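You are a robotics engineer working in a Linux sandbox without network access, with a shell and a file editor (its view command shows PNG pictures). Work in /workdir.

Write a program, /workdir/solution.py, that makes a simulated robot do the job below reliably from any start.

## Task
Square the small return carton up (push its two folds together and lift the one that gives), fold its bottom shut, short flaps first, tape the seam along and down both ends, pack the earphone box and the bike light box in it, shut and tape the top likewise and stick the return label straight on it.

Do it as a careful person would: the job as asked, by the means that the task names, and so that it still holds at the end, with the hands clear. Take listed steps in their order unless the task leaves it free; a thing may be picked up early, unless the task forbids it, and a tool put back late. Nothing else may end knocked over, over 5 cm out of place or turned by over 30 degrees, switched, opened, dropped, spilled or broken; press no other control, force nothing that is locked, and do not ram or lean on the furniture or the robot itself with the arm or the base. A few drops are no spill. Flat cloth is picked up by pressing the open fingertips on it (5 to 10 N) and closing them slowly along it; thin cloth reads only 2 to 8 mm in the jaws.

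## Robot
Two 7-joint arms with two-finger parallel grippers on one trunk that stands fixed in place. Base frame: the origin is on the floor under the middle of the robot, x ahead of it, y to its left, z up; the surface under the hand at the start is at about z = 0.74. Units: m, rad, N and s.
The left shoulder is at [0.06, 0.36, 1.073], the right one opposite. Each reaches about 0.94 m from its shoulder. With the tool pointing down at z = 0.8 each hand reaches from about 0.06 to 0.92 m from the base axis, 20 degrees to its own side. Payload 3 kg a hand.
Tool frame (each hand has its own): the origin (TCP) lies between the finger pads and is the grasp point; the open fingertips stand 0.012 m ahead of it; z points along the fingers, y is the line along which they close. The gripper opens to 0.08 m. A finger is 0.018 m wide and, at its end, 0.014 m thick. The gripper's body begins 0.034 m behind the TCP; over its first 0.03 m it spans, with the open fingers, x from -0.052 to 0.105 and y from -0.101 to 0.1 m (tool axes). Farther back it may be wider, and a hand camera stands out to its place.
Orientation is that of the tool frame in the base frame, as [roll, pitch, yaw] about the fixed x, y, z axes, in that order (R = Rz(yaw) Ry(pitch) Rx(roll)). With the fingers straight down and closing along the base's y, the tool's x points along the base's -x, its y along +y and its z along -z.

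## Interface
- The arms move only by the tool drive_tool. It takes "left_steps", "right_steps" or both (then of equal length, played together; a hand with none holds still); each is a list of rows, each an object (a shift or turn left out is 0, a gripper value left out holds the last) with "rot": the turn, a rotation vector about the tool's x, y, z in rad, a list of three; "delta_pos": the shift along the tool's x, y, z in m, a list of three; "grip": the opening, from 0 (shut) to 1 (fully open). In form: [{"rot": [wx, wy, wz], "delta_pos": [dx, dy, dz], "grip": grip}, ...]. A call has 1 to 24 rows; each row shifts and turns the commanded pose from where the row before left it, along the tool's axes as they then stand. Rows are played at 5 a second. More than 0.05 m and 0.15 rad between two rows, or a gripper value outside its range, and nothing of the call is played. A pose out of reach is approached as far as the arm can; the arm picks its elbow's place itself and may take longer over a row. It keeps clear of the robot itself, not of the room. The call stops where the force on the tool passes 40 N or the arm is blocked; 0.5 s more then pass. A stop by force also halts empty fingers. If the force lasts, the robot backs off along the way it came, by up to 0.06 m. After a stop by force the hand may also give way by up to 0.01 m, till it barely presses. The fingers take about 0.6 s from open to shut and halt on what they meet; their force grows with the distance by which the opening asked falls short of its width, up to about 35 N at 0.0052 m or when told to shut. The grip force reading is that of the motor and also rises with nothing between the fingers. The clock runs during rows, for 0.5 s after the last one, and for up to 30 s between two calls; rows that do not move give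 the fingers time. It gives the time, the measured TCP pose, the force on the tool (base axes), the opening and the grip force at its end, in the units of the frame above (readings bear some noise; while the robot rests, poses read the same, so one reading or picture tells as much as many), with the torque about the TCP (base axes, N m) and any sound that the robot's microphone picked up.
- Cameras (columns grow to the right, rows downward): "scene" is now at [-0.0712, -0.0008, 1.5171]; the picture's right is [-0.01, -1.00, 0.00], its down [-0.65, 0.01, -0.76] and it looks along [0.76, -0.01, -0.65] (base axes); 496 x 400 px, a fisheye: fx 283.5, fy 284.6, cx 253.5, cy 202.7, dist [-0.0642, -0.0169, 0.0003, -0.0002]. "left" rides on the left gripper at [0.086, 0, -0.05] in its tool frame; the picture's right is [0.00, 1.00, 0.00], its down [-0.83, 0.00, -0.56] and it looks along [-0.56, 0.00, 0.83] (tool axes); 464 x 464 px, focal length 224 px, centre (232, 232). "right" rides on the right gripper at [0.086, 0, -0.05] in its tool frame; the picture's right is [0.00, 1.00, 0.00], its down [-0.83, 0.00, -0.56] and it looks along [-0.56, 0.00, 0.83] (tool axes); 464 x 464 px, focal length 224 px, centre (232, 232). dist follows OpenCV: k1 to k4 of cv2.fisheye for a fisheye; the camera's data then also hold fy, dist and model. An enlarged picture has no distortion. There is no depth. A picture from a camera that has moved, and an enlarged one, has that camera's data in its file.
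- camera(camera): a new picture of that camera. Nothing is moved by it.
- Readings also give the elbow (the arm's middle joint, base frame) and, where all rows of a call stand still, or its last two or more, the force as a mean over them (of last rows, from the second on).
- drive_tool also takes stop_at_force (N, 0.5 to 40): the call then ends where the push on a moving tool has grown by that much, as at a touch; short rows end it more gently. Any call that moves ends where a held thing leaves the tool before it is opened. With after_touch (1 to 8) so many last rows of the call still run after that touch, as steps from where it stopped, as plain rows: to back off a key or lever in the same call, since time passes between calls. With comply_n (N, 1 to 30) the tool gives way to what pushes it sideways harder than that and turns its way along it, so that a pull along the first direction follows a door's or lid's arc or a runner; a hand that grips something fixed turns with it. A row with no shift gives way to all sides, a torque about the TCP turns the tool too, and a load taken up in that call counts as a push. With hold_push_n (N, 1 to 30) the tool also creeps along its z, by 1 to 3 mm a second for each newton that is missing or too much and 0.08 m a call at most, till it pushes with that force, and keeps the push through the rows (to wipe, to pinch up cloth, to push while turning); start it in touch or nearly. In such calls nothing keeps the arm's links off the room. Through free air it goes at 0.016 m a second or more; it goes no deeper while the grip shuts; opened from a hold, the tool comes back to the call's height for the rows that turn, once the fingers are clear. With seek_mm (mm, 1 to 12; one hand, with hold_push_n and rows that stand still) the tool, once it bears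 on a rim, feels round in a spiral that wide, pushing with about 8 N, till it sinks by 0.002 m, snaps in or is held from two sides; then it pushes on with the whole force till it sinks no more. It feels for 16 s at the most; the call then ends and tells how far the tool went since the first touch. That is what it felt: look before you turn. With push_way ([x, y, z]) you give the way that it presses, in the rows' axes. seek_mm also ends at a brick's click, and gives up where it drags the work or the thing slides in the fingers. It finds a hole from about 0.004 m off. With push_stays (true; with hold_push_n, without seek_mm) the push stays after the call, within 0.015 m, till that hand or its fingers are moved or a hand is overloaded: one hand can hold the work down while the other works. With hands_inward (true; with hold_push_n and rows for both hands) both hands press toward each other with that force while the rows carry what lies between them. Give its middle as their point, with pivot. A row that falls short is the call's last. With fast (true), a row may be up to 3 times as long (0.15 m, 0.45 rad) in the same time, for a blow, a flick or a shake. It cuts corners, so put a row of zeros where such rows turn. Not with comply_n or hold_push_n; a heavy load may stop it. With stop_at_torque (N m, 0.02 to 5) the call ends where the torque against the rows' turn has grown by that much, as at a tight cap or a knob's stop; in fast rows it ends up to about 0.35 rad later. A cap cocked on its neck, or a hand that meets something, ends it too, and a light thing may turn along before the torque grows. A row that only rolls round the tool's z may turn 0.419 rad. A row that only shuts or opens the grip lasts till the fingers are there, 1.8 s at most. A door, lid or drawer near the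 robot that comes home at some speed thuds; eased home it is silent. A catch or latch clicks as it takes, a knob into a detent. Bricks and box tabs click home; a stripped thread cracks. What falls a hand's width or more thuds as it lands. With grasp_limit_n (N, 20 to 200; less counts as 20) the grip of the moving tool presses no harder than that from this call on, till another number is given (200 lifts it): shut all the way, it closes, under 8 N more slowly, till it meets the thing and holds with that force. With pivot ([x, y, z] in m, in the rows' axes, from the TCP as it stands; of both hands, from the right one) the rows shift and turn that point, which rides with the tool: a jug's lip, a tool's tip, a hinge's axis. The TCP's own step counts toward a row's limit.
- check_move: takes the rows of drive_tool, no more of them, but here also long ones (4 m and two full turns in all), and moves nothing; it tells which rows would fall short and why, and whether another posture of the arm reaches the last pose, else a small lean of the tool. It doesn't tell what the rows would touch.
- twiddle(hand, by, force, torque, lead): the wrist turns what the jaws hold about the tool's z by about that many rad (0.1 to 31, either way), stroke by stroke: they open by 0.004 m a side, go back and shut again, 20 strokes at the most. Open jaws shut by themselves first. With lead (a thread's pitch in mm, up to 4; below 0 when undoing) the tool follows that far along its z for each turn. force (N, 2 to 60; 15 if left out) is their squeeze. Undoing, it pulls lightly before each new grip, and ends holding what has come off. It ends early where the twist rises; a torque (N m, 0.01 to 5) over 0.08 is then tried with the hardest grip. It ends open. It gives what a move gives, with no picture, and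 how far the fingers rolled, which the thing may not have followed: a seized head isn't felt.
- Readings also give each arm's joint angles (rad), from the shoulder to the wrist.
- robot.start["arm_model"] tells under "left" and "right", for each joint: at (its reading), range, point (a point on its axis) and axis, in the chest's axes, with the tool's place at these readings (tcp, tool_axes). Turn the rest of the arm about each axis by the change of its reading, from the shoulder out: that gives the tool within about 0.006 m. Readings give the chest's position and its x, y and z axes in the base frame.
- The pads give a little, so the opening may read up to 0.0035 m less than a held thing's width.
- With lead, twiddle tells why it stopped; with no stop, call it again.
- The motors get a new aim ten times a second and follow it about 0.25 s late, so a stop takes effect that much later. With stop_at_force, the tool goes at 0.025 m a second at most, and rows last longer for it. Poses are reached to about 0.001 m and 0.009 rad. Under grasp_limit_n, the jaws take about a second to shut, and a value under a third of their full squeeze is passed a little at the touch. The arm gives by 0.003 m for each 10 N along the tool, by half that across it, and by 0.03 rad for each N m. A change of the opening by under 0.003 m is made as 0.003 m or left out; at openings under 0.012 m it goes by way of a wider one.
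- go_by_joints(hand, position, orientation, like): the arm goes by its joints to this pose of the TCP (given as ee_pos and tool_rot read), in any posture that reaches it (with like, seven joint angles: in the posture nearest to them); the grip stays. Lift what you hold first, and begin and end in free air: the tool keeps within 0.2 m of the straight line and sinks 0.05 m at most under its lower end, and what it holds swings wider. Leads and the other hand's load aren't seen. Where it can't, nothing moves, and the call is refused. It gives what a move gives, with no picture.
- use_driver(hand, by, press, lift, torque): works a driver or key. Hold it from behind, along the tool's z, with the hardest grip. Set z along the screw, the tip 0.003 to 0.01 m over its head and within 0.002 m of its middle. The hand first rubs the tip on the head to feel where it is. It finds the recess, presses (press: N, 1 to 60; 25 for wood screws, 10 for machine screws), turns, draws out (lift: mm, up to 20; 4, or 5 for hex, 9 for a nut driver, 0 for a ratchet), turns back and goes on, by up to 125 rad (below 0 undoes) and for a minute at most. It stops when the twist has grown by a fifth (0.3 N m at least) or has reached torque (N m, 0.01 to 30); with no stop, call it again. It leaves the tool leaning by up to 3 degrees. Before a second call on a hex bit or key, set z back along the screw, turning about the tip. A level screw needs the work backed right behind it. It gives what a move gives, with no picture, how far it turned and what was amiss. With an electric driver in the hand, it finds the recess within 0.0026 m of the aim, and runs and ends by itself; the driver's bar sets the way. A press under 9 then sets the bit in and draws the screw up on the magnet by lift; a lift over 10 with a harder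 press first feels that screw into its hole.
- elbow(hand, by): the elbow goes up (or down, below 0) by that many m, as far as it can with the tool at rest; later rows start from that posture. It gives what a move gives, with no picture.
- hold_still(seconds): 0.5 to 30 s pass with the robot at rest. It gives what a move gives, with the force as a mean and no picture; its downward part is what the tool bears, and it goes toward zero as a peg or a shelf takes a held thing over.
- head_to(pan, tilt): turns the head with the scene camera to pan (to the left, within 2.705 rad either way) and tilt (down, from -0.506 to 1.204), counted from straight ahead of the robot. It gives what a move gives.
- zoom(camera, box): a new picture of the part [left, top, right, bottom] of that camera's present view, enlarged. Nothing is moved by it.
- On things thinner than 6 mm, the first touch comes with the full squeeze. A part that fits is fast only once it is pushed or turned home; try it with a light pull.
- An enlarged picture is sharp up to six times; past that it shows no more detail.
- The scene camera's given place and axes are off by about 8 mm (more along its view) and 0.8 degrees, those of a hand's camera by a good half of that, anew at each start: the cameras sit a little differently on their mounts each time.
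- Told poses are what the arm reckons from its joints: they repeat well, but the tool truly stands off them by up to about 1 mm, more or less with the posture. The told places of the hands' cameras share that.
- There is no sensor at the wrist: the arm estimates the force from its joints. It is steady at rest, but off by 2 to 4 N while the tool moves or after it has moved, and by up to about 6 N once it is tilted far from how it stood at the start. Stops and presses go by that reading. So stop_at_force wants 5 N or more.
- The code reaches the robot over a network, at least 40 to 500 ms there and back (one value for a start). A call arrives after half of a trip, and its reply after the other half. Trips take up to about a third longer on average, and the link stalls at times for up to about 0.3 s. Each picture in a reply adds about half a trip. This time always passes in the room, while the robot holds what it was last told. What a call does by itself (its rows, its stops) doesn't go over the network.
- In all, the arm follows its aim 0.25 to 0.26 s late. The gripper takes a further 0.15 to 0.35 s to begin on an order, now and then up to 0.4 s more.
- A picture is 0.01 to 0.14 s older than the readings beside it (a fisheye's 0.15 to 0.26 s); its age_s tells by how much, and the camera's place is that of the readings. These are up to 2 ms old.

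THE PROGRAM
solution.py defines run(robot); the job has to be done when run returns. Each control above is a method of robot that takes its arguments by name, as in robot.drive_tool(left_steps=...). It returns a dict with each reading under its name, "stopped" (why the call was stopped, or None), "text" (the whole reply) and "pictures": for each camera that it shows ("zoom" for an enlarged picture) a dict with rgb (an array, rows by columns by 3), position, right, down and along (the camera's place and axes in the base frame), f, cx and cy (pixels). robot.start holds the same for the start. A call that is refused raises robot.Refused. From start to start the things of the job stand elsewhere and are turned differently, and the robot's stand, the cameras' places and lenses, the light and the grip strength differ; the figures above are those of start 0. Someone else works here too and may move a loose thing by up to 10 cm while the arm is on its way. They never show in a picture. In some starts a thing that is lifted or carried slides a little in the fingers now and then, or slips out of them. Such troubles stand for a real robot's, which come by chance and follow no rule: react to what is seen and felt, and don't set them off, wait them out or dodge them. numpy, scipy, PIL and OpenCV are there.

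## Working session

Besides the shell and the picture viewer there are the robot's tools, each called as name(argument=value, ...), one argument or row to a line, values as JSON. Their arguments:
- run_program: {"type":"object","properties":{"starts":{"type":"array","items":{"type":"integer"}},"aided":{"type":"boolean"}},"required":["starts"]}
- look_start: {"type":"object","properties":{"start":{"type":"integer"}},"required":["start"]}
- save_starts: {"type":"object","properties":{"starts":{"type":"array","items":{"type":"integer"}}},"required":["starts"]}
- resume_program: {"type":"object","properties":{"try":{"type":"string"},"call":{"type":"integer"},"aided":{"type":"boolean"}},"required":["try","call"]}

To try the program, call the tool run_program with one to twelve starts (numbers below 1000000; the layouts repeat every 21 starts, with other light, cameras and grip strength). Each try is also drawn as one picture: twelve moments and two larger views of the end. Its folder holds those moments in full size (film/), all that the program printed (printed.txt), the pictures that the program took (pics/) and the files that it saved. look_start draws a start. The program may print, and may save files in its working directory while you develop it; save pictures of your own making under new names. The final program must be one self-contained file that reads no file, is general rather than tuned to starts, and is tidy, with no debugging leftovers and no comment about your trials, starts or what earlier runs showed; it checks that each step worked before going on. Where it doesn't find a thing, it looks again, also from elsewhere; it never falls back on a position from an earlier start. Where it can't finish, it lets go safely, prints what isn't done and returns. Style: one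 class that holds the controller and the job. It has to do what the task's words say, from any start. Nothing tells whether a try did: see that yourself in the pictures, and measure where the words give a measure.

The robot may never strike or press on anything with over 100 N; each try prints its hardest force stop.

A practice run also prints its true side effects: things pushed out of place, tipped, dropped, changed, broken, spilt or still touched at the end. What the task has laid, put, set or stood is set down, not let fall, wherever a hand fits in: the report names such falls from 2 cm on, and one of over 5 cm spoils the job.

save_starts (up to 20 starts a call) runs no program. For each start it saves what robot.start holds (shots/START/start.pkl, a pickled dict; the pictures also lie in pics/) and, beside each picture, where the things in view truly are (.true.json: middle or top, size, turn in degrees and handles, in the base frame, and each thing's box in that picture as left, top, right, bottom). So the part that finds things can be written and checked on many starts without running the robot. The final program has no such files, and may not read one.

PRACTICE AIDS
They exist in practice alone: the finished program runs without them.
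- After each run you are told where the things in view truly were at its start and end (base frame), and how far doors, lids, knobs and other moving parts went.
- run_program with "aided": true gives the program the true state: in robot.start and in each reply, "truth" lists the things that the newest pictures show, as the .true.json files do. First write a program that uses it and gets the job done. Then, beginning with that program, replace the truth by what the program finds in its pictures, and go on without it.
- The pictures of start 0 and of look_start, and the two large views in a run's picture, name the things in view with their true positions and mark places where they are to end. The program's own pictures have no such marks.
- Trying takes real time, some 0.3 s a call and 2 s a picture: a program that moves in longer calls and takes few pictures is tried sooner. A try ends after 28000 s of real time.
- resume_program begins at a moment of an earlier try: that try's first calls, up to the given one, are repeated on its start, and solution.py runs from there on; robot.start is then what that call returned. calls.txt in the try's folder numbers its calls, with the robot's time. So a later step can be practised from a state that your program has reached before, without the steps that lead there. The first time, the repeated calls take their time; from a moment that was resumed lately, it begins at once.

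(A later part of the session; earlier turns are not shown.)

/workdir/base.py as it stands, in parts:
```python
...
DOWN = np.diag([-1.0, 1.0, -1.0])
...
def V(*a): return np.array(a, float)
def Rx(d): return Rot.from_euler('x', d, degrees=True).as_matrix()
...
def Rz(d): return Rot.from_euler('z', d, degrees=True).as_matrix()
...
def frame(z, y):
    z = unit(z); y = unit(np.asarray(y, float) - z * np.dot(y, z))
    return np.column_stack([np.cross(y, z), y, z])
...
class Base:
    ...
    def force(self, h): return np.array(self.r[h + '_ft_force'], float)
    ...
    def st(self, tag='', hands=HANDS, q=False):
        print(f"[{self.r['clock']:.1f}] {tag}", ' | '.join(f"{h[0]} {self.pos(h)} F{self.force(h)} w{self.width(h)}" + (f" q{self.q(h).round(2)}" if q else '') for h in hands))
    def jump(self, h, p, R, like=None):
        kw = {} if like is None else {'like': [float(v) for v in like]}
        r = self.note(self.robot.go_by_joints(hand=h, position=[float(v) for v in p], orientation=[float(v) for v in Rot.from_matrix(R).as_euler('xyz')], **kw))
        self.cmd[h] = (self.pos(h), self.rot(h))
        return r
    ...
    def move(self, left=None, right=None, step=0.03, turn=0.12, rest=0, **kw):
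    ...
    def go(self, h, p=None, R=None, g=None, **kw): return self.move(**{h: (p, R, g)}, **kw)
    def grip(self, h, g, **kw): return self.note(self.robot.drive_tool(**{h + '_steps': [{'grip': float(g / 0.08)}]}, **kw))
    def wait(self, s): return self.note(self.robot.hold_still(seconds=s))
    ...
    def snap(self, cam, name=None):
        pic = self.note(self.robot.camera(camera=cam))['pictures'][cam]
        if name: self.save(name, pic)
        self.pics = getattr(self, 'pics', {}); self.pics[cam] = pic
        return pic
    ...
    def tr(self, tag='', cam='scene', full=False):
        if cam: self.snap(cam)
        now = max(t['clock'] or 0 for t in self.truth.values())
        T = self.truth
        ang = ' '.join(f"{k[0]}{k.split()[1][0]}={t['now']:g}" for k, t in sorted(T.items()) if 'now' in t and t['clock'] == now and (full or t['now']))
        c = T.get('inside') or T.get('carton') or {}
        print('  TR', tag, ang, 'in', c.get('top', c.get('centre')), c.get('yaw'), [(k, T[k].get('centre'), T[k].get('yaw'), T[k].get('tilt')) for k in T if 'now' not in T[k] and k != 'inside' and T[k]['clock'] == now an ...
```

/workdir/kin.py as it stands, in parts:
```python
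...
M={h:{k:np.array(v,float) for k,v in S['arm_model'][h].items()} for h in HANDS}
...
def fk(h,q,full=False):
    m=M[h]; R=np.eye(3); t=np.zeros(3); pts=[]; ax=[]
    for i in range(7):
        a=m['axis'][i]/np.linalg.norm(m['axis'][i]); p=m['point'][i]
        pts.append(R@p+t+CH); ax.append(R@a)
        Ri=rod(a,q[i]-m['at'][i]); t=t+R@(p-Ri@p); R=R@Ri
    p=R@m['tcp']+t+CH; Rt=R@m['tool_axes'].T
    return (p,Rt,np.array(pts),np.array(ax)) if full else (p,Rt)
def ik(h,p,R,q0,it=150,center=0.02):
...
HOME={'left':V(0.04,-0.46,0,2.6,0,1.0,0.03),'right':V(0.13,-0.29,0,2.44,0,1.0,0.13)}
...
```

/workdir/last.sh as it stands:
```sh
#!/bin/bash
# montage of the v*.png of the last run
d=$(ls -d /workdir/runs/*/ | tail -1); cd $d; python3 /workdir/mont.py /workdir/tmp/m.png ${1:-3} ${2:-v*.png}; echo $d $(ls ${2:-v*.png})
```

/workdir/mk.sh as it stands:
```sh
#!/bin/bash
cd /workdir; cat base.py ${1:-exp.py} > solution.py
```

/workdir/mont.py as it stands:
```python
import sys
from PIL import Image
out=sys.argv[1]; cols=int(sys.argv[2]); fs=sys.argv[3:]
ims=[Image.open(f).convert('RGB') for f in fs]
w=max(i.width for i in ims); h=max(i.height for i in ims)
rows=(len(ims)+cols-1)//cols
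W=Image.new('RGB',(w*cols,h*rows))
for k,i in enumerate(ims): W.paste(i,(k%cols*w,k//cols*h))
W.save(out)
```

View /workdir/tmp/m.png

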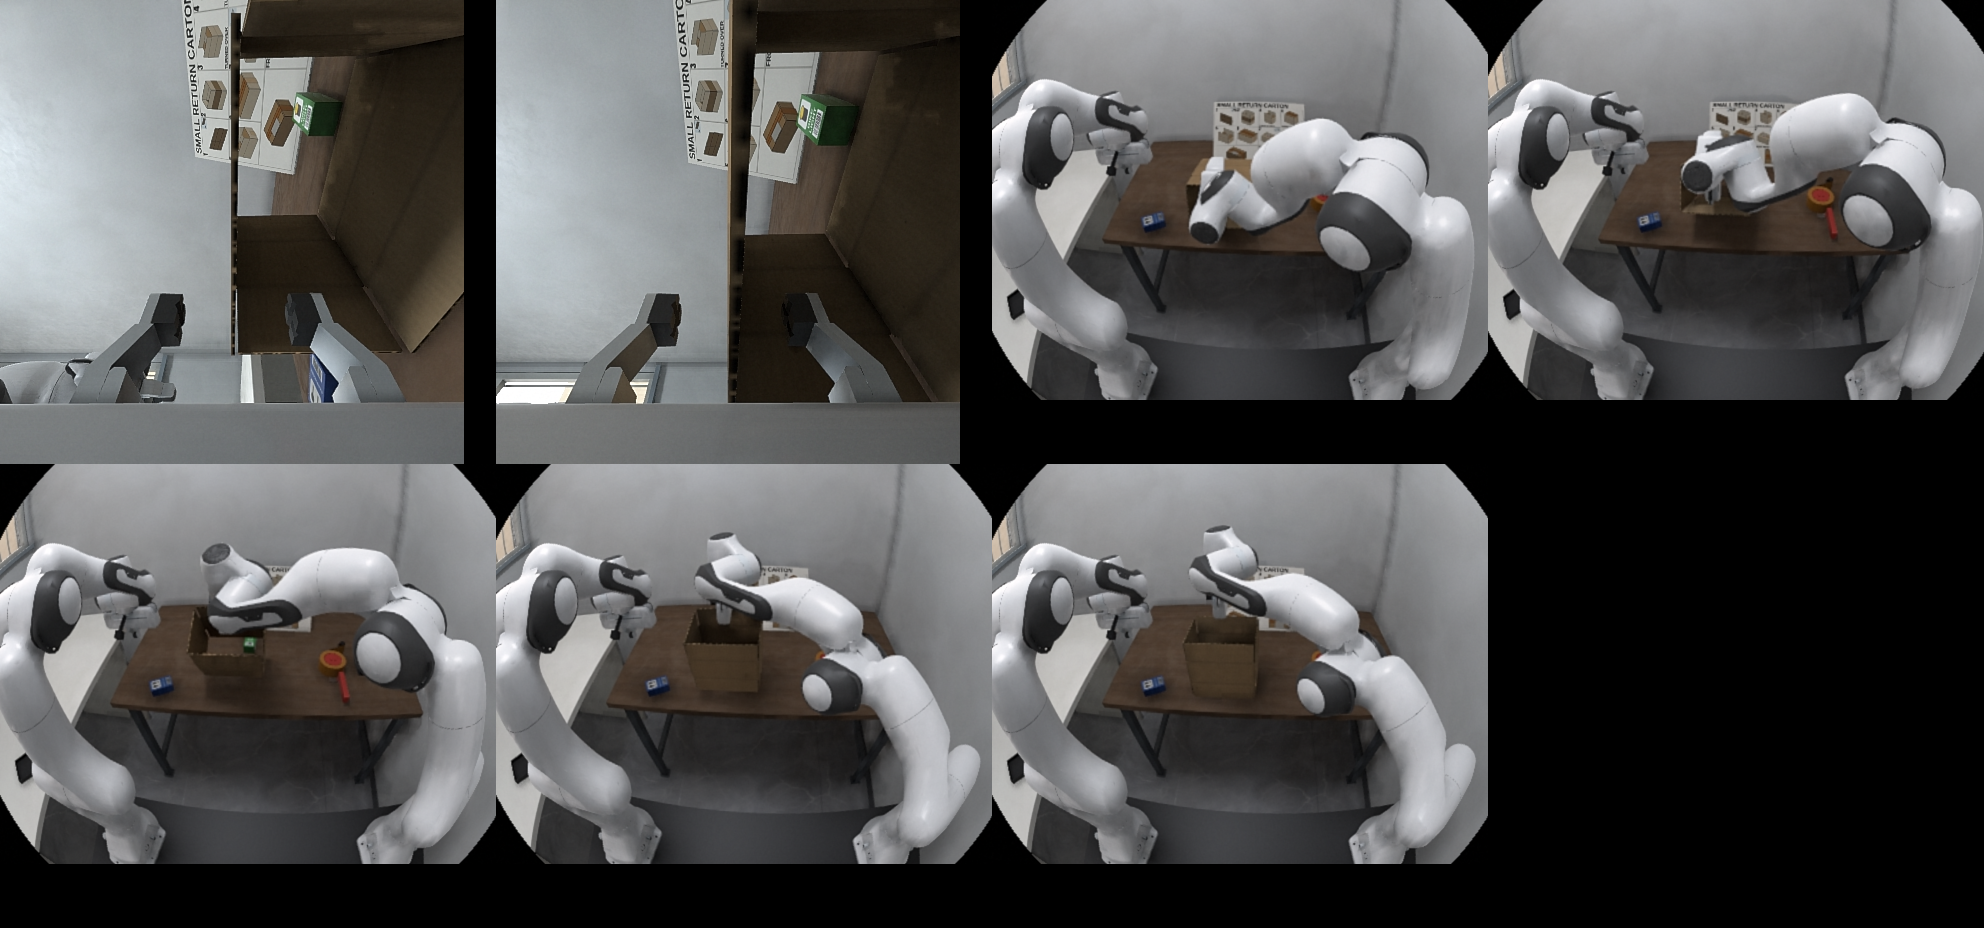

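```bash
cd /workdir
tail -1 runs/023_start3/calls.txt
cat > exp.py <<'EOF'
def run(robot):
    b=Base(robot)
    xc,yc,zh=0.664,0.129,0.908
    def both(out,tip,**k):
        return b.move(left=(V(xc,yc+0.11+out,zh+tip+0.012),DOWN,0.08),right=(V(xc,yc-0.11-out,zh+tip+0.012),DOWN,0.08),**k)
    b.go('right',V(0.66,-0.03,1.08))
    both(0.085,0.13); both(0.085,0.035,rest=1); b.st(q=True)
    for out,tip in [(0.04,0.035),(0.022,0.035),(0.022,0.015),(0.022,0.0035),(0.022,-0.005),(0.022,-0.012)]:
        both(out,tip,step=0.005,rest=3); b.st(str((out,tip))); b.tr()
    b.snap('scene','s'); b.snap('left','l')
    both(0.022,0.06,step=0.01,rest=2); b.tr('free')
    both(0.022,-0.012,step=0.01,rest=2); b.wait(20); b.st(); b.tr()
    both(0.022,0.06,step=0.01,rest=2); b.tr('free20')
    both(0.022,-0.012,step=0.01,rest=2); b.wait(30); b.st(); b.tr()
    both(0.022,0.06,step=0.01,rest=2); b.tr('free50')
    b.wait(20); b.tr('later')
    both(0.085,0.13); b.snap('scene','s'); b.snap('left','l')
EOF
./mk.sh
```

```text
66 121.6 s camera
```

resume_program(
  try="runs/023_start3",
  call=66,
  aided=true,
)

```text
start 3: the program ran to its end; ended at 231 s after 34 calls; force stops 0; side effects: none; picture: runs/024_start3/film.png
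truly, at the start (base frame, m): earphone box middle [0.612, 0.407, 0.757], turned 27.0 degrees; small return carton inside top [0.653, 0.105, 0.818], turned -90.0 degrees; bike light box middle [0.892, 0.083, 0.76], turned -93.0 degrees; return label middle [0.738, -0.425, 0.815], turned -90.0 degrees; red tape gun middle [0.719, -0.262, 0.769], turned 0.0 degrees; small return carton back bottom flap middle [0.609, -0.045, 0.751], turned to 0.0 degrees (shut 90.0, open 0.0); small return carton back wall middle [0.695, -0.045, 0.751], turned to 178.0 degrees (shut 90.0, open 0.0); small return carton left bottom flap middle [0.613, 0.14, 0.748], turned to 0.0 degrees (shut 90.0, open 0.0); small return carton back top flap middle [0.781, -0.045, 0.751], turned to 0.0 degrees (shut 90.0, open 0.0); small return carton front bottom flap middle [0.609, 0.105, 0.742], turned to 0.0 degrees (shut 90.0, open 0.0); label feeder middle [0.771, -0.425, 0.777], turned -90.0 degrees; small return carton left wall middle [0.695, 0.14, 0.748], turned to 2.0 degrees (shut 90.0, open 0.0); small return carton left top flap middle [0.777, 0.14, 0.748], turned to 0.0 degrees (shut 90.0, open 0.0); small return carton front top flap middle [0.781, 0.105, 0.742], turned to 0.0 degrees (shut 90.0, open 0.0)
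truly, at the end (base frame, m): small return carton middle [0.586, 0.136, 0.864], turned -90.0 degrees; earphone box middle [0.612, 0.407, 0.757], turned 27.0 degrees; small return carton inside top [0.663, 0.137, 0.906], turned -90.0 degrees; bike light box middle [0.892, 0.083, 0.76], turned -93.0 degrees; return label middle [0.738, -0.425, 0.815], turned -90.0 degrees; small return carton left bottom flap middle [0.662, 0.212, 0.924], turned to 66.3 degrees (shut 90.0, open 0.0); small return carton right bottom flap middle [0.664, 0.06, 0.92], turned to 72.2 degrees (shut 90.0, open 0.0); small return carton left wall middle [0.662, 0.247, 0.864], turned to 88.8 degrees (shut 90.0, open 0.0); small return carton right wall middle [0.664, 0.023, 0.864], turned to 88.8 degrees (shut 90.0, open 0.0); small return carton front bottom flap middle [0.587, 0.136, 0.95], turned to 1.4 degrees (shut 90.0, open 0.0); small return carton back bottom flap middle [0.739, 0.134, 0.95], turned to 1.4 degrees (shut 90.0, open 0.0); small return carton back wall middle [0.74, 0.134, 0.864], turned to 91.2 degrees (shut 90.0, open 0.0); small return carton left top flap middle [0.662, 0.247, 0.782], turned to 0.0 degrees (shut 90.0, open 0.0); small return carton right top flap middle [0.663, 0.023, 0.782], turned to -0.0 degrees (shut 90.0, open 0.0); small return carton front top flap middle [0.587, 0.136, 0.778], turned to 1.1 degrees (shut 90.0, open 0.0); small return carton back top flap middle [0.739, 0.134, 0.778], turned to 0.6 degrees (shut 90.0, open 0.0)
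truly, parts that move: small return carton back bottom flap turns from 90 (shut) to 0 (open) degrees: 0 at the start, -2 to 2.8 on the way, 1.4 at the end; small return carton back wall turns from 90 (shut) to 0 (open) degrees: 178 at the start, 88.7 to 178 on the way, 91.2 at the end; small return carton left bottom flap turns from 90 (shut) to 0 (open) degrees: 0 at the start, 0 to 110.8 on the way, 66.3 at the end; small return carton back top flap turns from 90 (shut) to 0 (open) degrees: 0 at the start, 0 to 1.1 on the way, 0.6 at the end; small return carton front bottom flap turns from 90 (shut) to 0 (open) degrees: 0 at the start, 0 to 1.6 on the way, 1.4 at the end; small return carton left wall turns from 90 (shut) to 0 (open) degrees: 2 at the start, 2 to 91.3 on the way, 88.8 at the end; small return carton left top flap turns from 90 (shut) to 0 (open) degrees: 0 at the start, 0 to 0 on the way, 0 at the end; small return carton front top flap turns from 90 (shut) to 0 (open) degrees: 0 at the start, 0 to 1.5 on the way, 1.1 at the end
[129.5]  l [0.6644 0.3238 0.9562] F[ 0.5 -0.1  0.6] w0.0796 q[ 0.06  0.3   0.    1.98 -0.    0.87  0.07] | r [ 0.6649 -0.0668  0.9549] F[1.8 1.  0.7] w0.08 q[ 0.7   0.51 -0.29  1.69  0.17  0.97  0.35]
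[132.5] (0.04, 0.035) l [0.6645 0.2825 0.9558] F[-0.6  9.4  0. ] w0.0788 | r [ 0.6652 -0.0253  0.9542] F[ 0.9 -7.  -0.7] w0.0792
  TR  bb=1.4 bt=0.5 bw=90.6 fb=0.1 ft=1.5 lb=24.2 lw=89.4 rb=19.9 rw=89.4 in [0.664, 0.131, 0.909] -90.0 []
[134.7] (0.022, 0.035) l [0.6651 0.2624 0.9563] F[0.  7.  1.7] w0.0792 | r [ 0.6654 -0.0061  0.9547] F[ 0.5 -6.3 -0.6] w0.0792
  TR  bb=1.4 bt=0.5 bw=90.2 fb=0.1 ft=1.4 lb=54.1 lw=89.8 rb=34 rw=89.8 in [0.664, 0.131, 0.909] -90.0 []
[136.9] (0.022, 0.015) l [0.6649 0.2588 0.9392] F[ 0.9 -1.2  5.3] w0.08 | r [ 0.6655 -0.0014  0.942 ] F[ 1.2  1.  10.8] w0.08
  TR  bb=1.4 bt=0.7 bw=90.3 fb=0.1 ft=1.1 lb=71.2 lw=89.7 rb=44.5 rw=89.7 in [0.664, 0.131, 0.909] -90.0 []
[138.8] (0.022, 0.0035) l [0.6647 0.2584 0.9281] F[ 1.6 -2.6  5.5] w0.08 | r [0.6652 0.0003 0.9317] F[ 0.   3.9 12.7] w0.08
  TR  bb=1.4 bt=0.5 bw=90.3 fb=0.1 ft=1.2 lb=82.9 lw=89.7 rb=63.1 rw=89.7 in [0.664, 0.131, 0.909] -90.0 []
[140.6] (0.022, -0.005) l [0.6649 0.2581 0.9252] F[-1.  -3.1 17.5] w0.08 | r [0.6647 0.0016 0.9228] F[ 3.6  8.4 11.2] w0.08
  TR  bb=1.4 bt=0.5 bw=90.3 fb=1 ft=1.3 lb=86 lw=89.7 rb=83.9 rw=89.7 in [0.664, 0.131, 0.909] -90.0 []
[142.4] (0.022, -0.012) l [0.6656 0.2579 0.9235] F[-0.9 -2.3 25.1] w0.08 | r [0.665  0.0019 0.9205] F[ 2.4  8.3 17.1] w0.08
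  TR  bb=1.4 bt=0.6 bw=90.3 fb=1.6 ft=1.2 lb=88.1 lw=89.7 rb=90.7 rw=89.7 in [0.664, 0.131, 0.909] -90.0 []
  TR free bb=1.4 bt=0.5 bw=90.5 fb=1.5 ft=1.3 lb=49.4 lw=89.5 rb=48.8 rw=89.5 in [0.664, 0.131, 0.909] -90.0 []
[169.1]  l [0.6647 0.2605 0.9114] F[ 2.  -1.3  5.3] w0.08 | r [ 0.665  -0.0016  0.9134] F[ 0.5  3.8 11.3] w0.08
  TR  bb=1.4 bt=0.7 bw=90.6 fb=1.5 ft=1.1 lb=110.6 lw=89.4 rb=120.2 rw=89.4 in [0.664, 0.131, 0.909] -90.0 []
  TR free20 bb=1.4 bt=0.6 bw=90.8 fb=1.5 ft=1.2 lb=66.1 lw=89.2 rb=72.2 rw=89.2 in [0.664, 0.131, 0.909] -90.0 []
[205.4]  l [0.6646 0.2617 0.912 ] F[0.1 0.6 5.6] w0.0796 | r [ 0.665  -0.0028  0.9141] F[-0.6  0.2 10.9] w0.08
  TR  bb=1.4 bt=1.1 bw=90.9 fb=1.4 ft=0.6 lb=110.8 lw=89.1 rb=118.8 rw=89.1 in [0.664, 0.131, 0.909] -90.0 []
  TR free50 bb=1.4 bt=0.6 bw=91.2 fb=1.4 ft=1.1 lb=66.3 lw=88.8 rb=72.2 rw=88.8 in [0.664, 0.131, 0.909] -90.0 []
  TR later bb=1.4 bt=0.6 bw=91.2 fb=1.4 ft=1.1 lb=66.3 lw=88.8 rb=72.2 rw=88.8 in [0.664, 0.131, 0.909] -90.0 []
```

```bash
cd /workdir && ./last.sh 4; cat $(ls -d runs/*/ | tail -1)printed.txt | cut -c1-200
```

```text
/workdir/runs/024_start3/ v01_s.png v02_l.png v03_s.png v04_l.png
[129.5]  l [0.6644 0.3238 0.9562] F[ 0.5 -0.1  0.6] w0.0796 q[ 0.06  0.3   0.    1.98 -0.    0.87  0.07] | r [ 0.6649 -0.0668  0.9549] F[1.8 1.  0.7] w0.08 q[ 0.7   0.51 -0.29  1.69  0.17  0.97  0.35]
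[132.5] (0.04, 0.035) l [0.6645 0.2825 0.9558] F[-0.6  9.4  0. ] w0.0788 | r [ 0.6652 -0.0253  0.9542] F[ 0.9 -7.  -0.7] w0.0792
  TR  bb=1.4 bt=0.5 bw=90.6 fb=0.1 ft=1.5 lb=24.2 lw=89.4 rb=19.9 rw=89.4 in [0.664, 0.131, 0.909] -90.0 []
[134.7] (0.022, 0.035) l [0.6651 0.2624 0.9563] F[0.  7.  1.7] w0.0792 | r [ 0.6654 -0.0061  0.9547] F[ 0.5 -6.3 -0.6] w0.0792
  TR  bb=1.4 bt=0.5 bw=90.2 fb=0.1 ft=1.4 lb=54.1 lw=89.8 rb=34 rw=89.8 in [0.664, 0.131, 0.909] -90.0 []
[136.9] (0.022, 0.015) l [0.6649 0.2588 0.9392] F[ 0.9 -1.2  5.3] w0.08 | r [ 0.6655 -0.0014  0.942 ] F[ 1.2  1.  10.8] w0.08
  TR  bb=1.4 bt=0.7 bw=90.3 fb=0.1 ft=1.1 lb=71.2 lw=89.7 rb=44.5 rw=89.7 in [0.664, 0.131, 0.909] -90.0 []
[138.8] (0.022, 0.0035) l [0.6647 0.2584 0.9281] F[ 1.6 -2.6  5.5] w0.08 | r [0.6652 0.0003 0.9317] F[ 0.   3.9 12.7] w0.08
  TR  bb=1.4 bt=0.5 bw=90.3 fb=0.1 ft=1.2 lb=82.9 lw=89.7 rb=63.1 rw=89.7 in [0.664, 0.131, 0.909] -90.0 []
[140.6] (0.022, -0.005) l [0.6649 0.2581 0.9252] F[-1.  -3.1 17.5] w0.08 | r [0.6647 0.0016 0.9228] F[ 3.6  8.4 11.2] w0.08
  TR  bb=1.4 bt=0.5 bw=90.3 fb=1 ft=1.3 lb=86 lw=89.7 rb=83.9 rw=89.7 in [0.664, 0.131, 0.909] -90.0 []
[142.4] (0.022, -0.012) l [0.6656 0.2579 0.9235] F[-0.9 -2.3 25.1] w0.08 | r [0.665  0.0019 0.9205] F[ 2.4  8.3 17.1] w0.08
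  TR  bb=1.4 bt=0.6 bw=90.3 fb=1.6 ft=1.2 lb=88.1 lw=89.7 rb=90.7 rw=89.7 in [0.664, 0.131, 0.909] -90.0 []
  TR free bb=1.4 bt=0.5 bw=90.5 fb=1.5 ft=1.3 lb=49.4 lw=89.5 rb=48.8 rw=89.5 in [0.664, 0.131, 0.909] -90.0 []
[169.1]  l [0.6647 0.2605 0.9114] F[ 2.  -1.3  5.3] w0.08 | r [ 0.665  -0.0016  0.9134] F[ 0.5  3.8 11.3] w0.08
  TR  bb=1.4 bt=0.7 bw=90.6 fb=1.5 ft=1.1 lb=110.6 lw=89.4 rb=120.2 rw=89.4 in [0.664, 0.131, 0.909] -90.0 []
  TR free20 bb=1.4 bt=0.6 bw=90.8 fb=1.5 ft=1.2 lb=66.1 lw=89.2 rb=72.2 rw=89.2 in [0.664, 0.131, 0.909] -90.0 []
[205.4]  l [0.6646 0.2617 0.912 ] F[0.1 0.6 5.6] w0.0796 | r [ 0.665  -0.0028  0.9141] F[-0.6  0.2 10.9] w0.08
  TR  bb=1.4 bt=1.1 bw=90.9 fb=1.4 ft=0.6 lb=110.8 lw=89.1 rb=118.8 rw=89.1 in [0.664, 0.131, 0.909] -90.0 []
  TR free50 bb=1.4 bt=0.6 bw=91.2 fb=1.4 ft=1.1 lb=66.3 lw=88.8 rb=72.2 rw=88.8 in [0.664, 0.131, 0.909] -90.0 []
  TR later bb=1.4 bt=0.6 bw=91.2 fb=1.4 ft=1.1 lb=66.3 lw=88.8 rb=72.2 rw=88.8 in [0.664, 0.131, 0.909] -90.0 []
```

View /workdir/tmp/m.png

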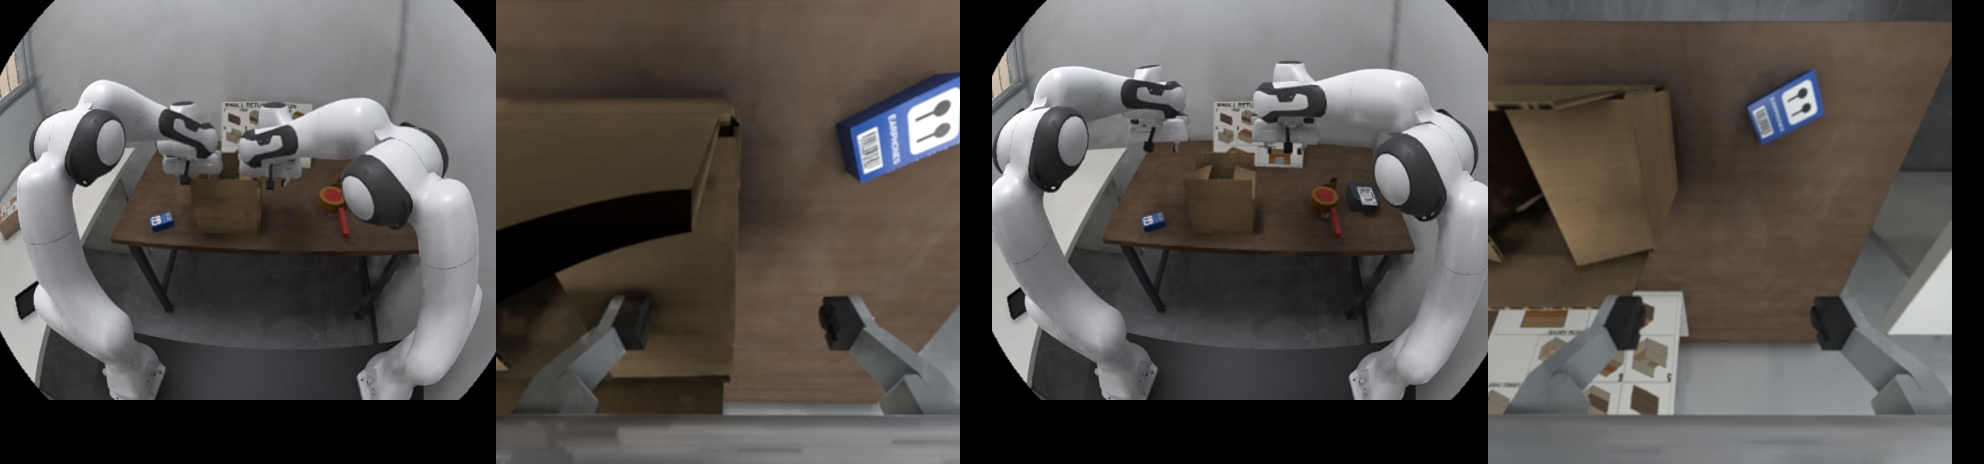

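```bash
cd /workdir
tail -1 runs/024_start3/calls.txt
cat > exp.py <<'EOF'
def run(robot):
    b=Base(robot)
    c=V(0.663,0.135,0)
    R0=frame([0,0,-1],[-1,0,0])
    b.move(left=(V(0.55,0.42,1.1),DOWN),right=(V(0.587,0.135,1.04),R0,0.04))
    b.go('right',V(0.587,0.135,0.969),step=0.02,rest=1); b.grip('right',0,grasp_limit_n=20); b.st(q=True)
    c1=V(0.665,-0.02,0); A=72
    def pose(k,dz): return (c+(c1-c)*k+Rz(A*k)@V(-0.076,0,0.969+dz),Rz(A*k)@R0)
    b.move(right=[pose(0,0.012)]+[pose(k,0.012) for k in np.linspace(0,1,9)[1:]]+[pose(1,0)],step=0.015,turn=0.08,rest=2); b.st(q=True)
    b.grip('right',0.04); b.go('right',b.cmd['right'][0]+V(0,0,0.06)); b.tr(full=True)
    C=Rz(A-90); zh=0.912
    def hand(s,lat,tip,t=30):
        z=V(0,-s*np.sin(np.radians(t)),-np.cos(np.radians(t)))
        return (c1+C@(V(0,s*lat,zh+tip)-0.012*z),C@frame(z,[s,0,0]),0.07)
    def both(lat,tip,**k): return b.move(left=hand(1,lat,tip),right=hand(-1,lat,tip),**k)
    both(0.12,0.11); both(0.11,0.045,rest=1); b.st(q=True)
    for a in [10,20,30,40,55,70,85,90]:
        r=np.radians(a); lat=0.075-0.045*np.sin(r)+0.0035*np.cos(r)+0.008; tip=0.045*np.cos(r)+0.0035*np.sin(r)+0.004
        res=both(lat,tip,step=0.004,rest=3); b.st(str(a)); b.tr()
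        if res['stopped'] or np.linalg.norm(b.force('left'))>20: break
    b.snap('scene','s'); b.snap('left','l')
EOF
./mk.sh
```

```text
100 230.9 s camera
```

resume_program(
  try="runs/024_start3",
  call=100,
  aided=true,
)

```text
start 3: the program ran to its end; ended at 260 s after 17 calls; force stops 0; side effects: rt carton back bottom is still touched; rt carton front bottom is still touched; picture: runs/025_start3/film.png
truly, at the start (base frame, m): earphone box middle [0.612, 0.407, 0.757], turned 27.0 degrees; small return carton inside top [0.653, 0.105, 0.818], turned -90.0 degrees; bike light box middle [0.892, 0.083, 0.76], turned -93.0 degrees; return label middle [0.738, -0.425, 0.815], turned -90.0 degrees; red tape gun middle [0.719, -0.262, 0.769], turned 0.0 degrees; small return carton back bottom flap middle [0.609, -0.045, 0.751], turned to 0.0 degrees (shut 90.0, open 0.0); small return carton back wall middle [0.695, -0.045, 0.751], turned to 178.0 degrees (shut 90.0, open 0.0); small return carton left bottom flap middle [0.613, 0.14, 0.748], turned to 0.0 degrees (shut 90.0, open 0.0); small return carton back top flap middle [0.781, -0.045, 0.751], turned to 0.0 degrees (shut 90.0, open 0.0); small return carton front bottom flap middle [0.609, 0.105, 0.742], turned to 0.0 degrees (shut 90.0, open 0.0); label feeder middle [0.771, -0.425, 0.777], turned -90.0 degrees; small return carton left wall middle [0.695, 0.14, 0.748], turned to 2.0 degrees (shut 90.0, open 0.0); small return carton left top flap middle [0.777, 0.14, 0.748], turned to 0.0 degrees (shut 90.0, open 0.0); small return carton front top flap middle [0.781, 0.105, 0.742], turned to 0.0 degrees (shut 90.0, open 0.0)
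truly, at the end (base frame, m): small return carton middle [0.647, -0.091, 0.864], turned -18.0 degrees; earphone box middle [0.612, 0.407, 0.757], turned 27.0 degrees; small return carton inside top [0.67, -0.018, 0.906], turned -18.0 degrees; return label middle [0.738, -0.425, 0.815], turned -90.0 degrees; small return carton front bottom flap middle [0.648, -0.087, 0.95], turned to 6.9 degrees (shut 90.0, open 0.0); small return carton back bottom flap middle [0.693, 0.05, 0.95], turned to 7.3 degrees (shut 90.0, open 0.0); small return carton back wall middle [0.694, 0.055, 0.864], turned to 90.2 degrees (shut 90.0, open 0.0); small return carton left bottom flap middle [0.598, 0.005, 0.923], turned to 66.8 degrees (shut 90.0, open 0.0); small return carton right bottom flap middle [0.742, -0.041, 0.92], turned to 72.1 degrees (shut 90.0, open 0.0); small return carton left wall middle [0.564, 0.016, 0.864], turned to 89.8 degrees (shut 90.0, open 0.0); small return carton right wall middle [0.777, -0.052, 0.864], turned to 89.8 degrees (shut 90.0, open 0.0); small return carton front top flap middle [0.647, -0.092, 0.778], turned to -0.7 degrees (shut 90.0, open 0.0); small return carton back top flap middle [0.694, 0.053, 0.778], turned to 3.1 degrees (shut 90.0, open 0.0); small return carton right top flap middle [0.777, -0.053, 0.782], turned to -0.0 degrees (shut 90.0, open 0.0); small return carton left top flap middle [0.564, 0.016, 0.782], turned to 0.0 degrees (shut 90.0, open 0.0); red tape gun middle [0.719, -0.262, 0.769], turned 0.0 degrees
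truly, parts that move: small return carton back bottom flap turns from 90 (shut) to 0 (open) degrees: 0 at the start, 0 to 7.3 on the way, 7.3 at the end; small return carton back wall turns from 90 (shut) to 0 (open) degrees: 178 at the start, 90.1 to 178 on the way, 90.2 at the end; small return carton left bottom flap turns from 90 (shut) to 0 (open) degrees: 0 at the start, 0 to 110.8 on the way, 66.8 at the end; small return carton back top flap turns from 90 (shut) to 0 (open) degrees: 0 at the start, 0 to 3.1 on the way, 3.1 at the end; small return carton front bottom flap turns from 90 (shut) to 0 (open) degrees: 0 at the start, -0.2 to 6.9 on the way, 6.9 at the end; small return carton left wall turns from 90 (shut) to 0 (open) degrees: 2 at the start, 2 to 89.9 on the way, 89.8 at the end; small return carton left top flap turns from 90 (shut) to 0 (open) degrees: 0 at the start, 0 to 0 on the way, 0 at the end; small return carton front top flap turns from 90 (shut) to 0 (open) degrees: 0 at the start, -0.7 to 1.5 on the way, -0.7 at the end
[239.5]  l [0.5498 0.4196 1.1009] F[ 1.4 -0.6 -0.3] w0.0796 q[-0.03 -0.18 -0.09  2.2  -0.02  1.13 -0.11] | r [0.5868 0.1351 0.9679] F[0.3 0.5 1.5] w0.0035 q[ 0.74  0.64  0.02  1.4  -0.02  1.1  -0.81]
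[244.9]  l [0.5498 0.4199 1.1007] F[0.6 0.  0. ] w0.0796 q[-0.03 -0.18 -0.09  2.2  -0.02  1.13 -0.11] | r [ 0.6417 -0.092   0.9691] F[-0.3  0.9  1.2] w0.0035 q[ 0.32  0.38  0.12  1.82 -0.05  0.94 -2.36]
  TR  bb=1 bt=0.9 bw=92.4 fb=0 ft=1 lb=66.2 lt=0 lw=87.6 rb=72.1 rt=-0 rw=87.6 in [0.664, -0.019, 0.906] -18.0 [('carton', [0.641, -0.092, 0.864], -18.0, 90), ('earphone box', [0.612, 0.407, 0.757], 27.0, 0), ('bike light box', [0.892, 0.083, 0.76], -93.0, 0), ('red tape gun', [0.719, -0.262, 0.769], 0.0, 0), ('return label', [0.738, -0.425, 0.815], -90.0, 0)]
[252.6]  l [0.6998 0.09   0.9682] F[0.7 1.6 0.9] w0.0698 q[ 0.14  0.57  0.18  1.57  0.5   1.08 -1.85] | r [ 0.6297 -0.1301  0.967 ] F[-1.1  0.9 -0.1] w0.0706 q[ 0.28  0.23  0.06  2.14  0.77  0.58 -1.54]
[255.4] 10 l [0.6916 0.0621 0.9727] F[3.1 5.7 1.5] w0.0698 | r [ 0.6393 -0.102   0.9716] F[-1.5 -6.   0.7] w0.0706
  TR  bb=6.8 bt=0.9 bw=90.2 fb=6.3 ft=1 lb=66.3 lw=89.8 rb=72.1 rw=89.8 in [0.669, -0.021, 0.906] -18.0 []
[257.2] 20 l [0.6925 0.0629 0.9728] F[ 7.3 17.5  3.5] w0.0698 | r [ 0.6419 -0.1011  0.9704] F[ -7.2 -18.2   0.3] w0.0706
  TR  bb=7 bt=1.9 bw=90.1 fb=6.8 ft=0.4 lb=66.5 lw=89.9 rb=72.1 rw=89.9 in [0.67, -0.02, 0.906] -18.0 []
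[259.0] 30 l [0.694  0.0637 0.972 ] F[11.1 30.6  4.8] w0.0698 | r [ 0.6442 -0.1001  0.9685] F[ -9.3 -29.4   2.1] w0.0706
  TR  bb=7.3 bt=3.1 bw=90.2 fb=6.9 ft=-0.7 lb=66.7 lw=89.8 rb=72.1 rw=89.8 in [0.67, -0.018, 0.906] -18.0 []
```

```bash
cd /workdir && ./last.sh 4
```

```text
/workdir/runs/025_start3/ v01_s.png v02_l.png
```

View /workdir/tmp/m.png

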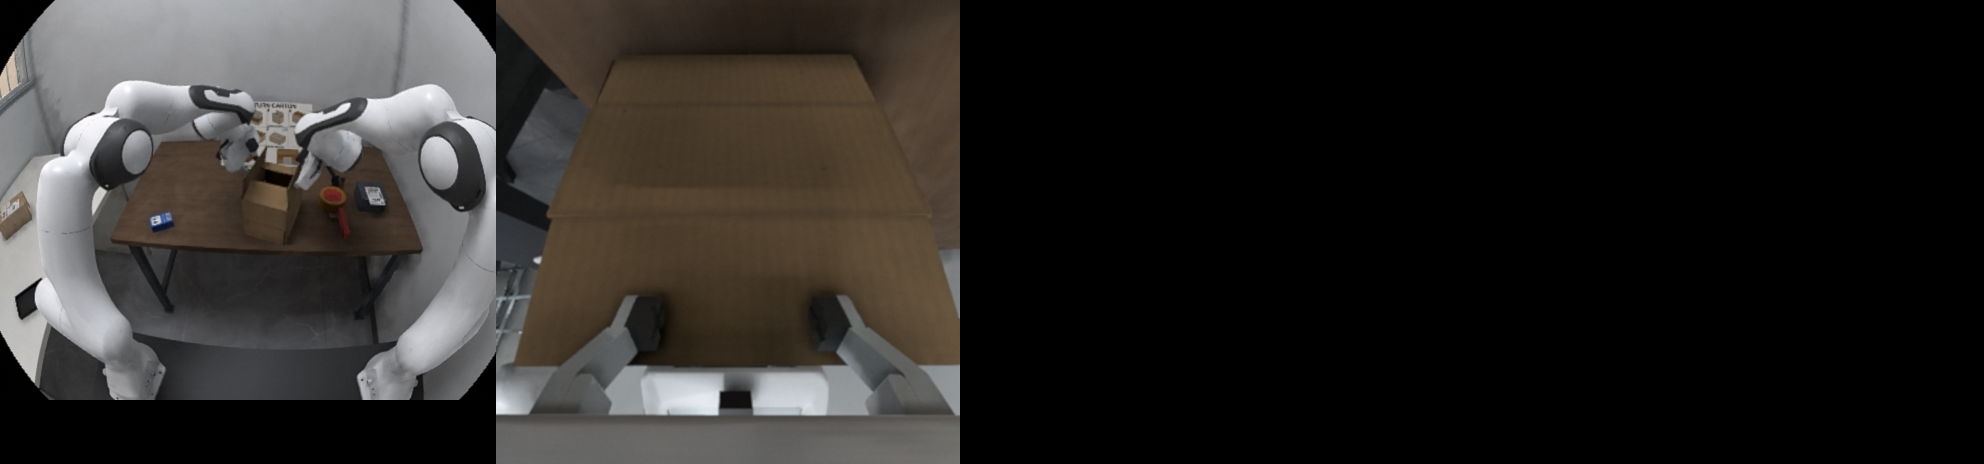

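```bash
cd /workdir
sed -n 100,118p runs/025_start3/calls.txt | tr '\n' ';'
cat > tmp/k1.py <<'EOF'
import sys; sys.path.insert(0,'/workdir')
from kin import *
rng=np.random.default_rng(0)
def best(h,p,R,n=12):
    out=[]
    for i in range(n):
        lo,hi=M[h]['range'].T
        q0=HOME[h].copy(); q0[0]=rng.uniform(0,1.2); q0[1]=0.5;q0[3]=2; q0[4]=rng.uniform(-2.5,2.5); q0[6]=rng.uniform(lo[6],hi[6])
        q,err,mg=ik(h,p,R,q0)
        if err<1e-3 and not any(abs(q[4]-o[0][4])<0.6 and abs(q[6]-o[0][6])<0.6 for o in out): out.append((q,mg))
    return out
c=V(0.665,-0.02,0); C=Rz(-18)
for sy in [1,-1]:
  for a in [0,65]:
    F=Rx(-a)
    p=c+C@(V(-0.097,-0.0767,0.912)+F@V(0,0,0.055)); R=C@F@frame([1,0,0],[0,sy,0])
    print('sy',sy,'a',a,'cam',R[:,0].round(2))
    for q,mg in best('right',p,R): print('    ',q.round(2),round(mg,2),fk('right',q,True)[2][3].round(2))
EOF
python3 tmp/k1.py
```

```text
100 230.9 s camera;101 234.4 s drive_tool;102 236.0 s drive_tool;103 239.5 s drive_tool;104 244.9 s drive_tool;105 246.1 s drive_tool;106 247.1 s drive_tool;107 247.2 s camera;108 251.2 s drive_tool;109 252.6 s drive_tool;110 255.4 s drive_tool;111 255.6 s camera;112 257.2 s drive_tool;113 257.3 s camera;114 259.0 s drive_tool;115 259.1 s camera;116 259.2 s camera;117 259.5 s camera;sy 1 a 0 cam [ 0.  0. -1.]
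     [ 1.    0.32 -0.15  2.34 -1.91  1.35 -3.58] 0.07 [ 0.17 -0.22  1.35]
     [ 1.89  1.44 -1.09  1.94  2.18 -0.57 -0.49] 0.0 [ 0.03 -0.04  1.08]
sy 1 a 65 cam [-0.28 -0.86 -0.42]
     [ 1.06  0.49 -0.17  2.16 -1.85  1.34  1.56] 0.52 [ 0.18 -0.17  1.31]
sy -1 a 0 cam [0. 0. 1.]
     [ 1.15  0.33 -0.3   2.33 -1.88  1.31 -0.43] 0.7 [ 0.15 -0.21  1.35]
sy -1 a 65 cam [0.28 0.86 0.42]
     [ 2.17  1.72 -1.36  2.28 -0.07  0.19 -2.38] 0.0 [-0.05 -0.06  1.01]
     [ 0.98  0.49 -0.09  2.16 -1.87  1.37 -1.59] 0.87 [ 0.19 -0.18  1.31]
```

```bash
cd /workdir && cat > exp.py <<'EOF'
def run(robot):
    b=Base(robot)
    C=Rz(-18); c=V(0.641,-0.092,0)+C@V(0,0.0767,0); zh=0.912
    def W(p,R): return (c+C@np.asarray(p,float),C@R)
    def flap(a,x,r=0.052):
        F=Rx(-a); return W(V(x,-0.075,zh)+F@V(0,-0.0017,r),F@frame([1,0,0],[0,-1,0]))
    b.go('right',V(0.55,-0.1,1.08),DOWN,g=0.03)
    print(b.jump('right',*flap(0,-0.17),like=[1.15,0.33,-0.3,2.33,-1.88,1.31,-0.43])['stopped']); b.st(q=True)
    t=np.radians(25); RH=frame([0,-np.sin(t),-np.cos(t)],[-1,0,0])
    def H(tip,lat=-0.013): return W(V(0,lat,0.9115+tip+0.0147),RH)+(0.08,)
    b.go('left',*H(0.12)); b.st(q=True)
    for tip in [0.03,0.01,0.0]:
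        b.go('left',*H(tip),step=0.01,rest=2); b.st('H%g'%tip,['left']); b.tr()
    b.snap('left','l')
    b.go('right',*flap(0,-0.098),step=0.015,rest=1); b.snap('right','r'); b.grip('right',0,grasp_limit_n=20); b.st('pinch'); b.tr()
    for a in [10,25,35,45]:
        b.go('right',*flap(a,-0.098),step=0.005,turn=0.06,rest=2); b.st(str(a)); print(b.r['right_torque']); b.tr()
    b.snap('right','r')
    p,R,_=H(0); b.go('left',p-0.03*R[:,2],step=0.01); b.go('left',p-0.03*R[:,2]+V(0,0,0.09),step=0.02); b.st('out'); b.tr()
    for a in [55,65]:
        b.go('right',*flap(a,-0.098),step=0.005,turn=0.06,rest=2); b.st(str(a)); print(b.r['right_torque']); b.tr()
    b.snap('right','r'); b.snap('scene','s')
EOF
./mk.sh
```

```text
(no output)
```

resume_program(
  try="runs/025_start3",
  call=107,
  aided=true,
)

```text
start 3: the program ran to its end; ended at 286 s after 32 calls; force stops 0; side effects: rt carton front bottom is still touched; picture: runs/026_start3/film.png
truly, at the start (base frame, m): earphone box middle [0.612, 0.407, 0.757], turned 27.0 degrees; small return carton inside top [0.653, 0.105, 0.818], turned -90.0 degrees; bike light box middle [0.892, 0.083, 0.76], turned -93.0 degrees; return label middle [0.738, -0.425, 0.815], turned -90.0 degrees; red tape gun middle [0.719, -0.262, 0.769], turned 0.0 degrees; small return carton back bottom flap middle [0.609, -0.045, 0.751], turned to 0.0 degrees (shut 90.0, open 0.0); small return carton back wall middle [0.695, -0.045, 0.751], turned to 178.0 degrees (shut 90.0, open 0.0); small return carton left bottom flap middle [0.613, 0.14, 0.748], turned to 0.0 degrees (shut 90.0, open 0.0); small return carton back top flap middle [0.781, -0.045, 0.751], turned to 0.0 degrees (shut 90.0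, open 0.0); small return carton front bottom flap middle [0.609, 0.105, 0.742], turned to 0.0 degrees (shut 90.0, open 0.0); label feeder middle [0.771, -0.425, 0.777], turned -90.0 degrees; small return carton left wall middle [0.695, 0.14, 0.748], turned to 2.0 degrees (shut 90.0, open 0.0); small return carton left top flap middle [0.777, 0.14, 0.748], turned to 0.0 degrees (shut 90.0, open 0.0); small return carton front top flap middle [0.781, 0.105, 0.742], turned to 0.0 degrees (shut 90.0, open 0.0)
truly, at the end (base frame, m): small return carton middle [0.638, -0.091, 0.865], turned -18.0 degrees; earphone box middle [0.612, 0.407, 0.757], turned 27.0 degrees; small return carton inside top [0.663, -0.018, 0.906], turned -18.0 degrees; return label middle [0.738, -0.425, 0.815], turned -90.0 degrees; small return carton left bottom flap middle [0.595, 0.003, 0.909], turned to 88.9 degrees (shut 90.0, open 0.0); small return carton left wall middle [0.559, 0.016, 0.864], turned to 88.0 degrees (shut 90.0, open 0.0); small return carton front bottom flap middle [0.649, -0.059, 0.93], turned to 63.2 degrees (shut 90.0, open 0.0); small return carton back bottom flap middle [0.692, 0.052, 0.95], turned to 1.0 degrees (shut 90.0, open 0.0); small return carton right bottom flap middle [0.736, -0.041, 0.911], turned to 87.0 degrees (shut 90.0, open 0.0); small return carton left top flap middle [0.559, 0.016, 0.782], turned to 0.0 degrees (shut 90.0, open 0.0); small return carton back wall middle [0.692, 0.053, 0.864], turned to 92.0 degrees (shut 90.0, open 0.0); small return carton front top flap middle [0.639, -0.091, 0.778], turned to 0.9 degrees (shut 90.0, open 0.0); small return carton right wall middle [0.771, -0.055, 0.864], turned to 88.0 degrees (shut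 90.0, open 0.0); small return carton back top flap middle [0.692, 0.052, 0.778], turned to 0.5 degrees (shut 90.0, open 0.0); small return carton right top flap middle [0.771, -0.055, 0.782], turned to -0.0 degrees (shut 90.0, open 0.0); red tape gun middle [0.719, -0.262, 0.769], turned 0.0 degrees
truly, parts that move: small return carton back bottom flap turns from 90 (shut) to 0 (open) degrees: 0 at the start, 0 to 1.4 on the way, 1 at the end; small return carton back wall turns from 90 (shut) to 0 (open) degrees: 178 at the start, 91.2 to 178 on the way, 92 at the end; small return carton left bottom flap turns from 90 (shut) to 0 (open) degrees: 0 at the start, 0 to 88.9 on the way, 88.9 at the end; small return carton back top flap turns from 90 (shut) to 0 (open) degrees: 0 at the start, 0 to 1.7 on the way, 0.5 at the end; small return carton front bottom flap turns from 90 (shut) to 0 (open) degrees: 0 at the start, -0.2 to 63.2 on the way, 63.2 at the end; small return carton left wall turns from 90 (shut) to 0 (open) degrees: 2 at the start, 2 to 88.8 on the way, 88 at the end; small return carton left top flap turns from 90 (shut) to 0 (open) degrees: 0 at the start, 0 to 0 on the way, 0 at the end; small return carton front top flap turns from 90 (shut) to 0 (open) degrees: 0 at the start, 0 to 1.1 on the way, 0.9 at the end
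 [ 0.4793 -0.0394  0.964 ] F[ 0.5 -3.9  2.6] w0.0293 q[ 1.19  0.28 -0.17  2.41 -1.76  1.43 -0.43]
[262.4] H0.03 l [ 0.6618 -0.0319  0.9578] F[0.6 1.8 1.1] w0.0796
  TR  bb=1 bt=0.9 bw=92.4 ft=1 lb=66.2 lw=87.6 rb=72.1 rw=87.6 in [0.664, -0.019, 0.906] -18.0 []
[264.0] H0.01 l [ 0.6622 -0.0317  0.9378] F[-0.4  2.   2.7] w0.0796
  TR  bb=1 bt=0.9 bw=92.4 ft=1 lb=79.9 lw=87.6 rb=79.7 rw=87.6 in [0.663, -0.018, 0.906] -18.0 []
[265.3] H0 l [ 0.6617 -0.0317  0.9284] F[0.5 2.4 4.1] w0.0796
  TR  bb=1 bt=0.9 bw=92.4 ft=1 lb=87.2 lw=87.6 rb=87.1 rw=87.6 in [0.662, -0.018, 0.906] -18.0 []
[270.8] pinch l [ 0.6615 -0.0319  0.9284] F[-0.5  2.2  4.2] w0.0796 | r [ 0.5476 -0.0623  0.9643] F[ 0.7 -4.8  4.2] w0.0035
  TR  bb=1 bt=0.9 bw=92.4 fb=-0.2 ft=1 lb=87.2 lw=87.6 rb=87.1 rw=87.6 in [0.662, -0.018, 0.906] -18.0 []
[272.6] 10 l [ 0.6615 -0.0317  0.9277] F[0.  2.5 3.8] w0.0796 | r [ 0.5507 -0.054   0.9635] F[-1.4 -6.   5.6] w0.0035
[0.75, 0.28, 0.51]
  TR  bb=1 bt=1.1 bw=92.4 fb=9.3 ft=1 lb=87.7 lw=87.6 rb=87.7 rw=87.6 in [0.663, -0.018, 0.906] -18.0 []
[274.8] 25 l [ 0.6615 -0.0318  0.9279] F[0.3 3.  3.6] w0.0796 | r [ 0.5547 -0.0416  0.9606] F[-1.  -8.3  6. ] w0.0035
[0.75, 0.06, 0.68]
  TR  bb=1 bt=1.5 bw=92.1 fb=22.4 ft=1 lb=87.7 lw=87.9 rb=87.6 rw=87.9 in [0.663, -0.017, 0.906] -18.0 []
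[276.5] 35 l [ 0.6614 -0.032   0.9277] F[-0.2  1.9  3.1] w0.0796 | r [ 0.5575 -0.0346  0.956 ] F[-0.7 -4.5  7.6] w0.0035
[0.97, 0.22, 0.29]
  TR  bb=1 bt=1.7 bw=92 fb=32.3 ft=1 lb=87.8 lw=88 rb=87.6 rw=88 in [0.663, -0.017, 0.906] -18.0 []
[278.3] 45 l [ 0.6614 -0.0319  0.9276] F[-0.5  2.1  2.7] w0.0796 | r [ 0.5597 -0.027   0.9504] F[-0.2 -6.4  7.3] w0.0035
[0.86, 0.16, 0.66]
  TR  bb=1 bt=1.7 bw=91.9 fb=42.7 ft=0.9 lb=88.2 lw=88.1 rb=87.8 rw=88.1 in [0.663, -0.018, 0.906] -18.0 []
[281.6] out l [ 0.6653 -0.0197  1.0438] F[-0.1 -0.1  1.4] w0.0796 | r [ 0.5594 -0.0269  0.9503] F[-0.5 -5.9  6.4] w0.0035
  TR  bb=1 bt=1.4 bw=91.9 fb=43.1 ft=0.9 lb=88.2 lw=88.1 rb=84.3 rw=88.1 in [0.663, -0.018, 0.906] -18.0 []
[283.4] 55 l [ 0.6651 -0.0198  1.045 ] F[-0.2 -0.1  1.5] w0.0796 | r [ 0.5615 -0.0216  0.9437] F[-1.4 -4.5  6.1] w0.0035
[1.02, 0.3, 0.61]
  TR  bb=1 bt=0.7 bw=92 fb=53.1 ft=0.9 lb=88.6 lw=88 rb=85.8 rw=88 in [0.663, -0.018, 0.906] -18.0 []
[285.1] 65 l [ 0.6652 -0.0198  1.045 ] F[-0.3 -0.2  1.5] w0.0796 | r [ 0.5627 -0.0171  0.9358] F[ 0.  -3.   5.5] w0.0035
[1.11, 0.2, 0.44]
  TR  bb=1 bt=0.6 bw=92 fb=63.2 ft=0.9 lb=88.9 lw=88 rb=87 rw=88 in [0.663, -0.018, 0.906] -18.0 []
```

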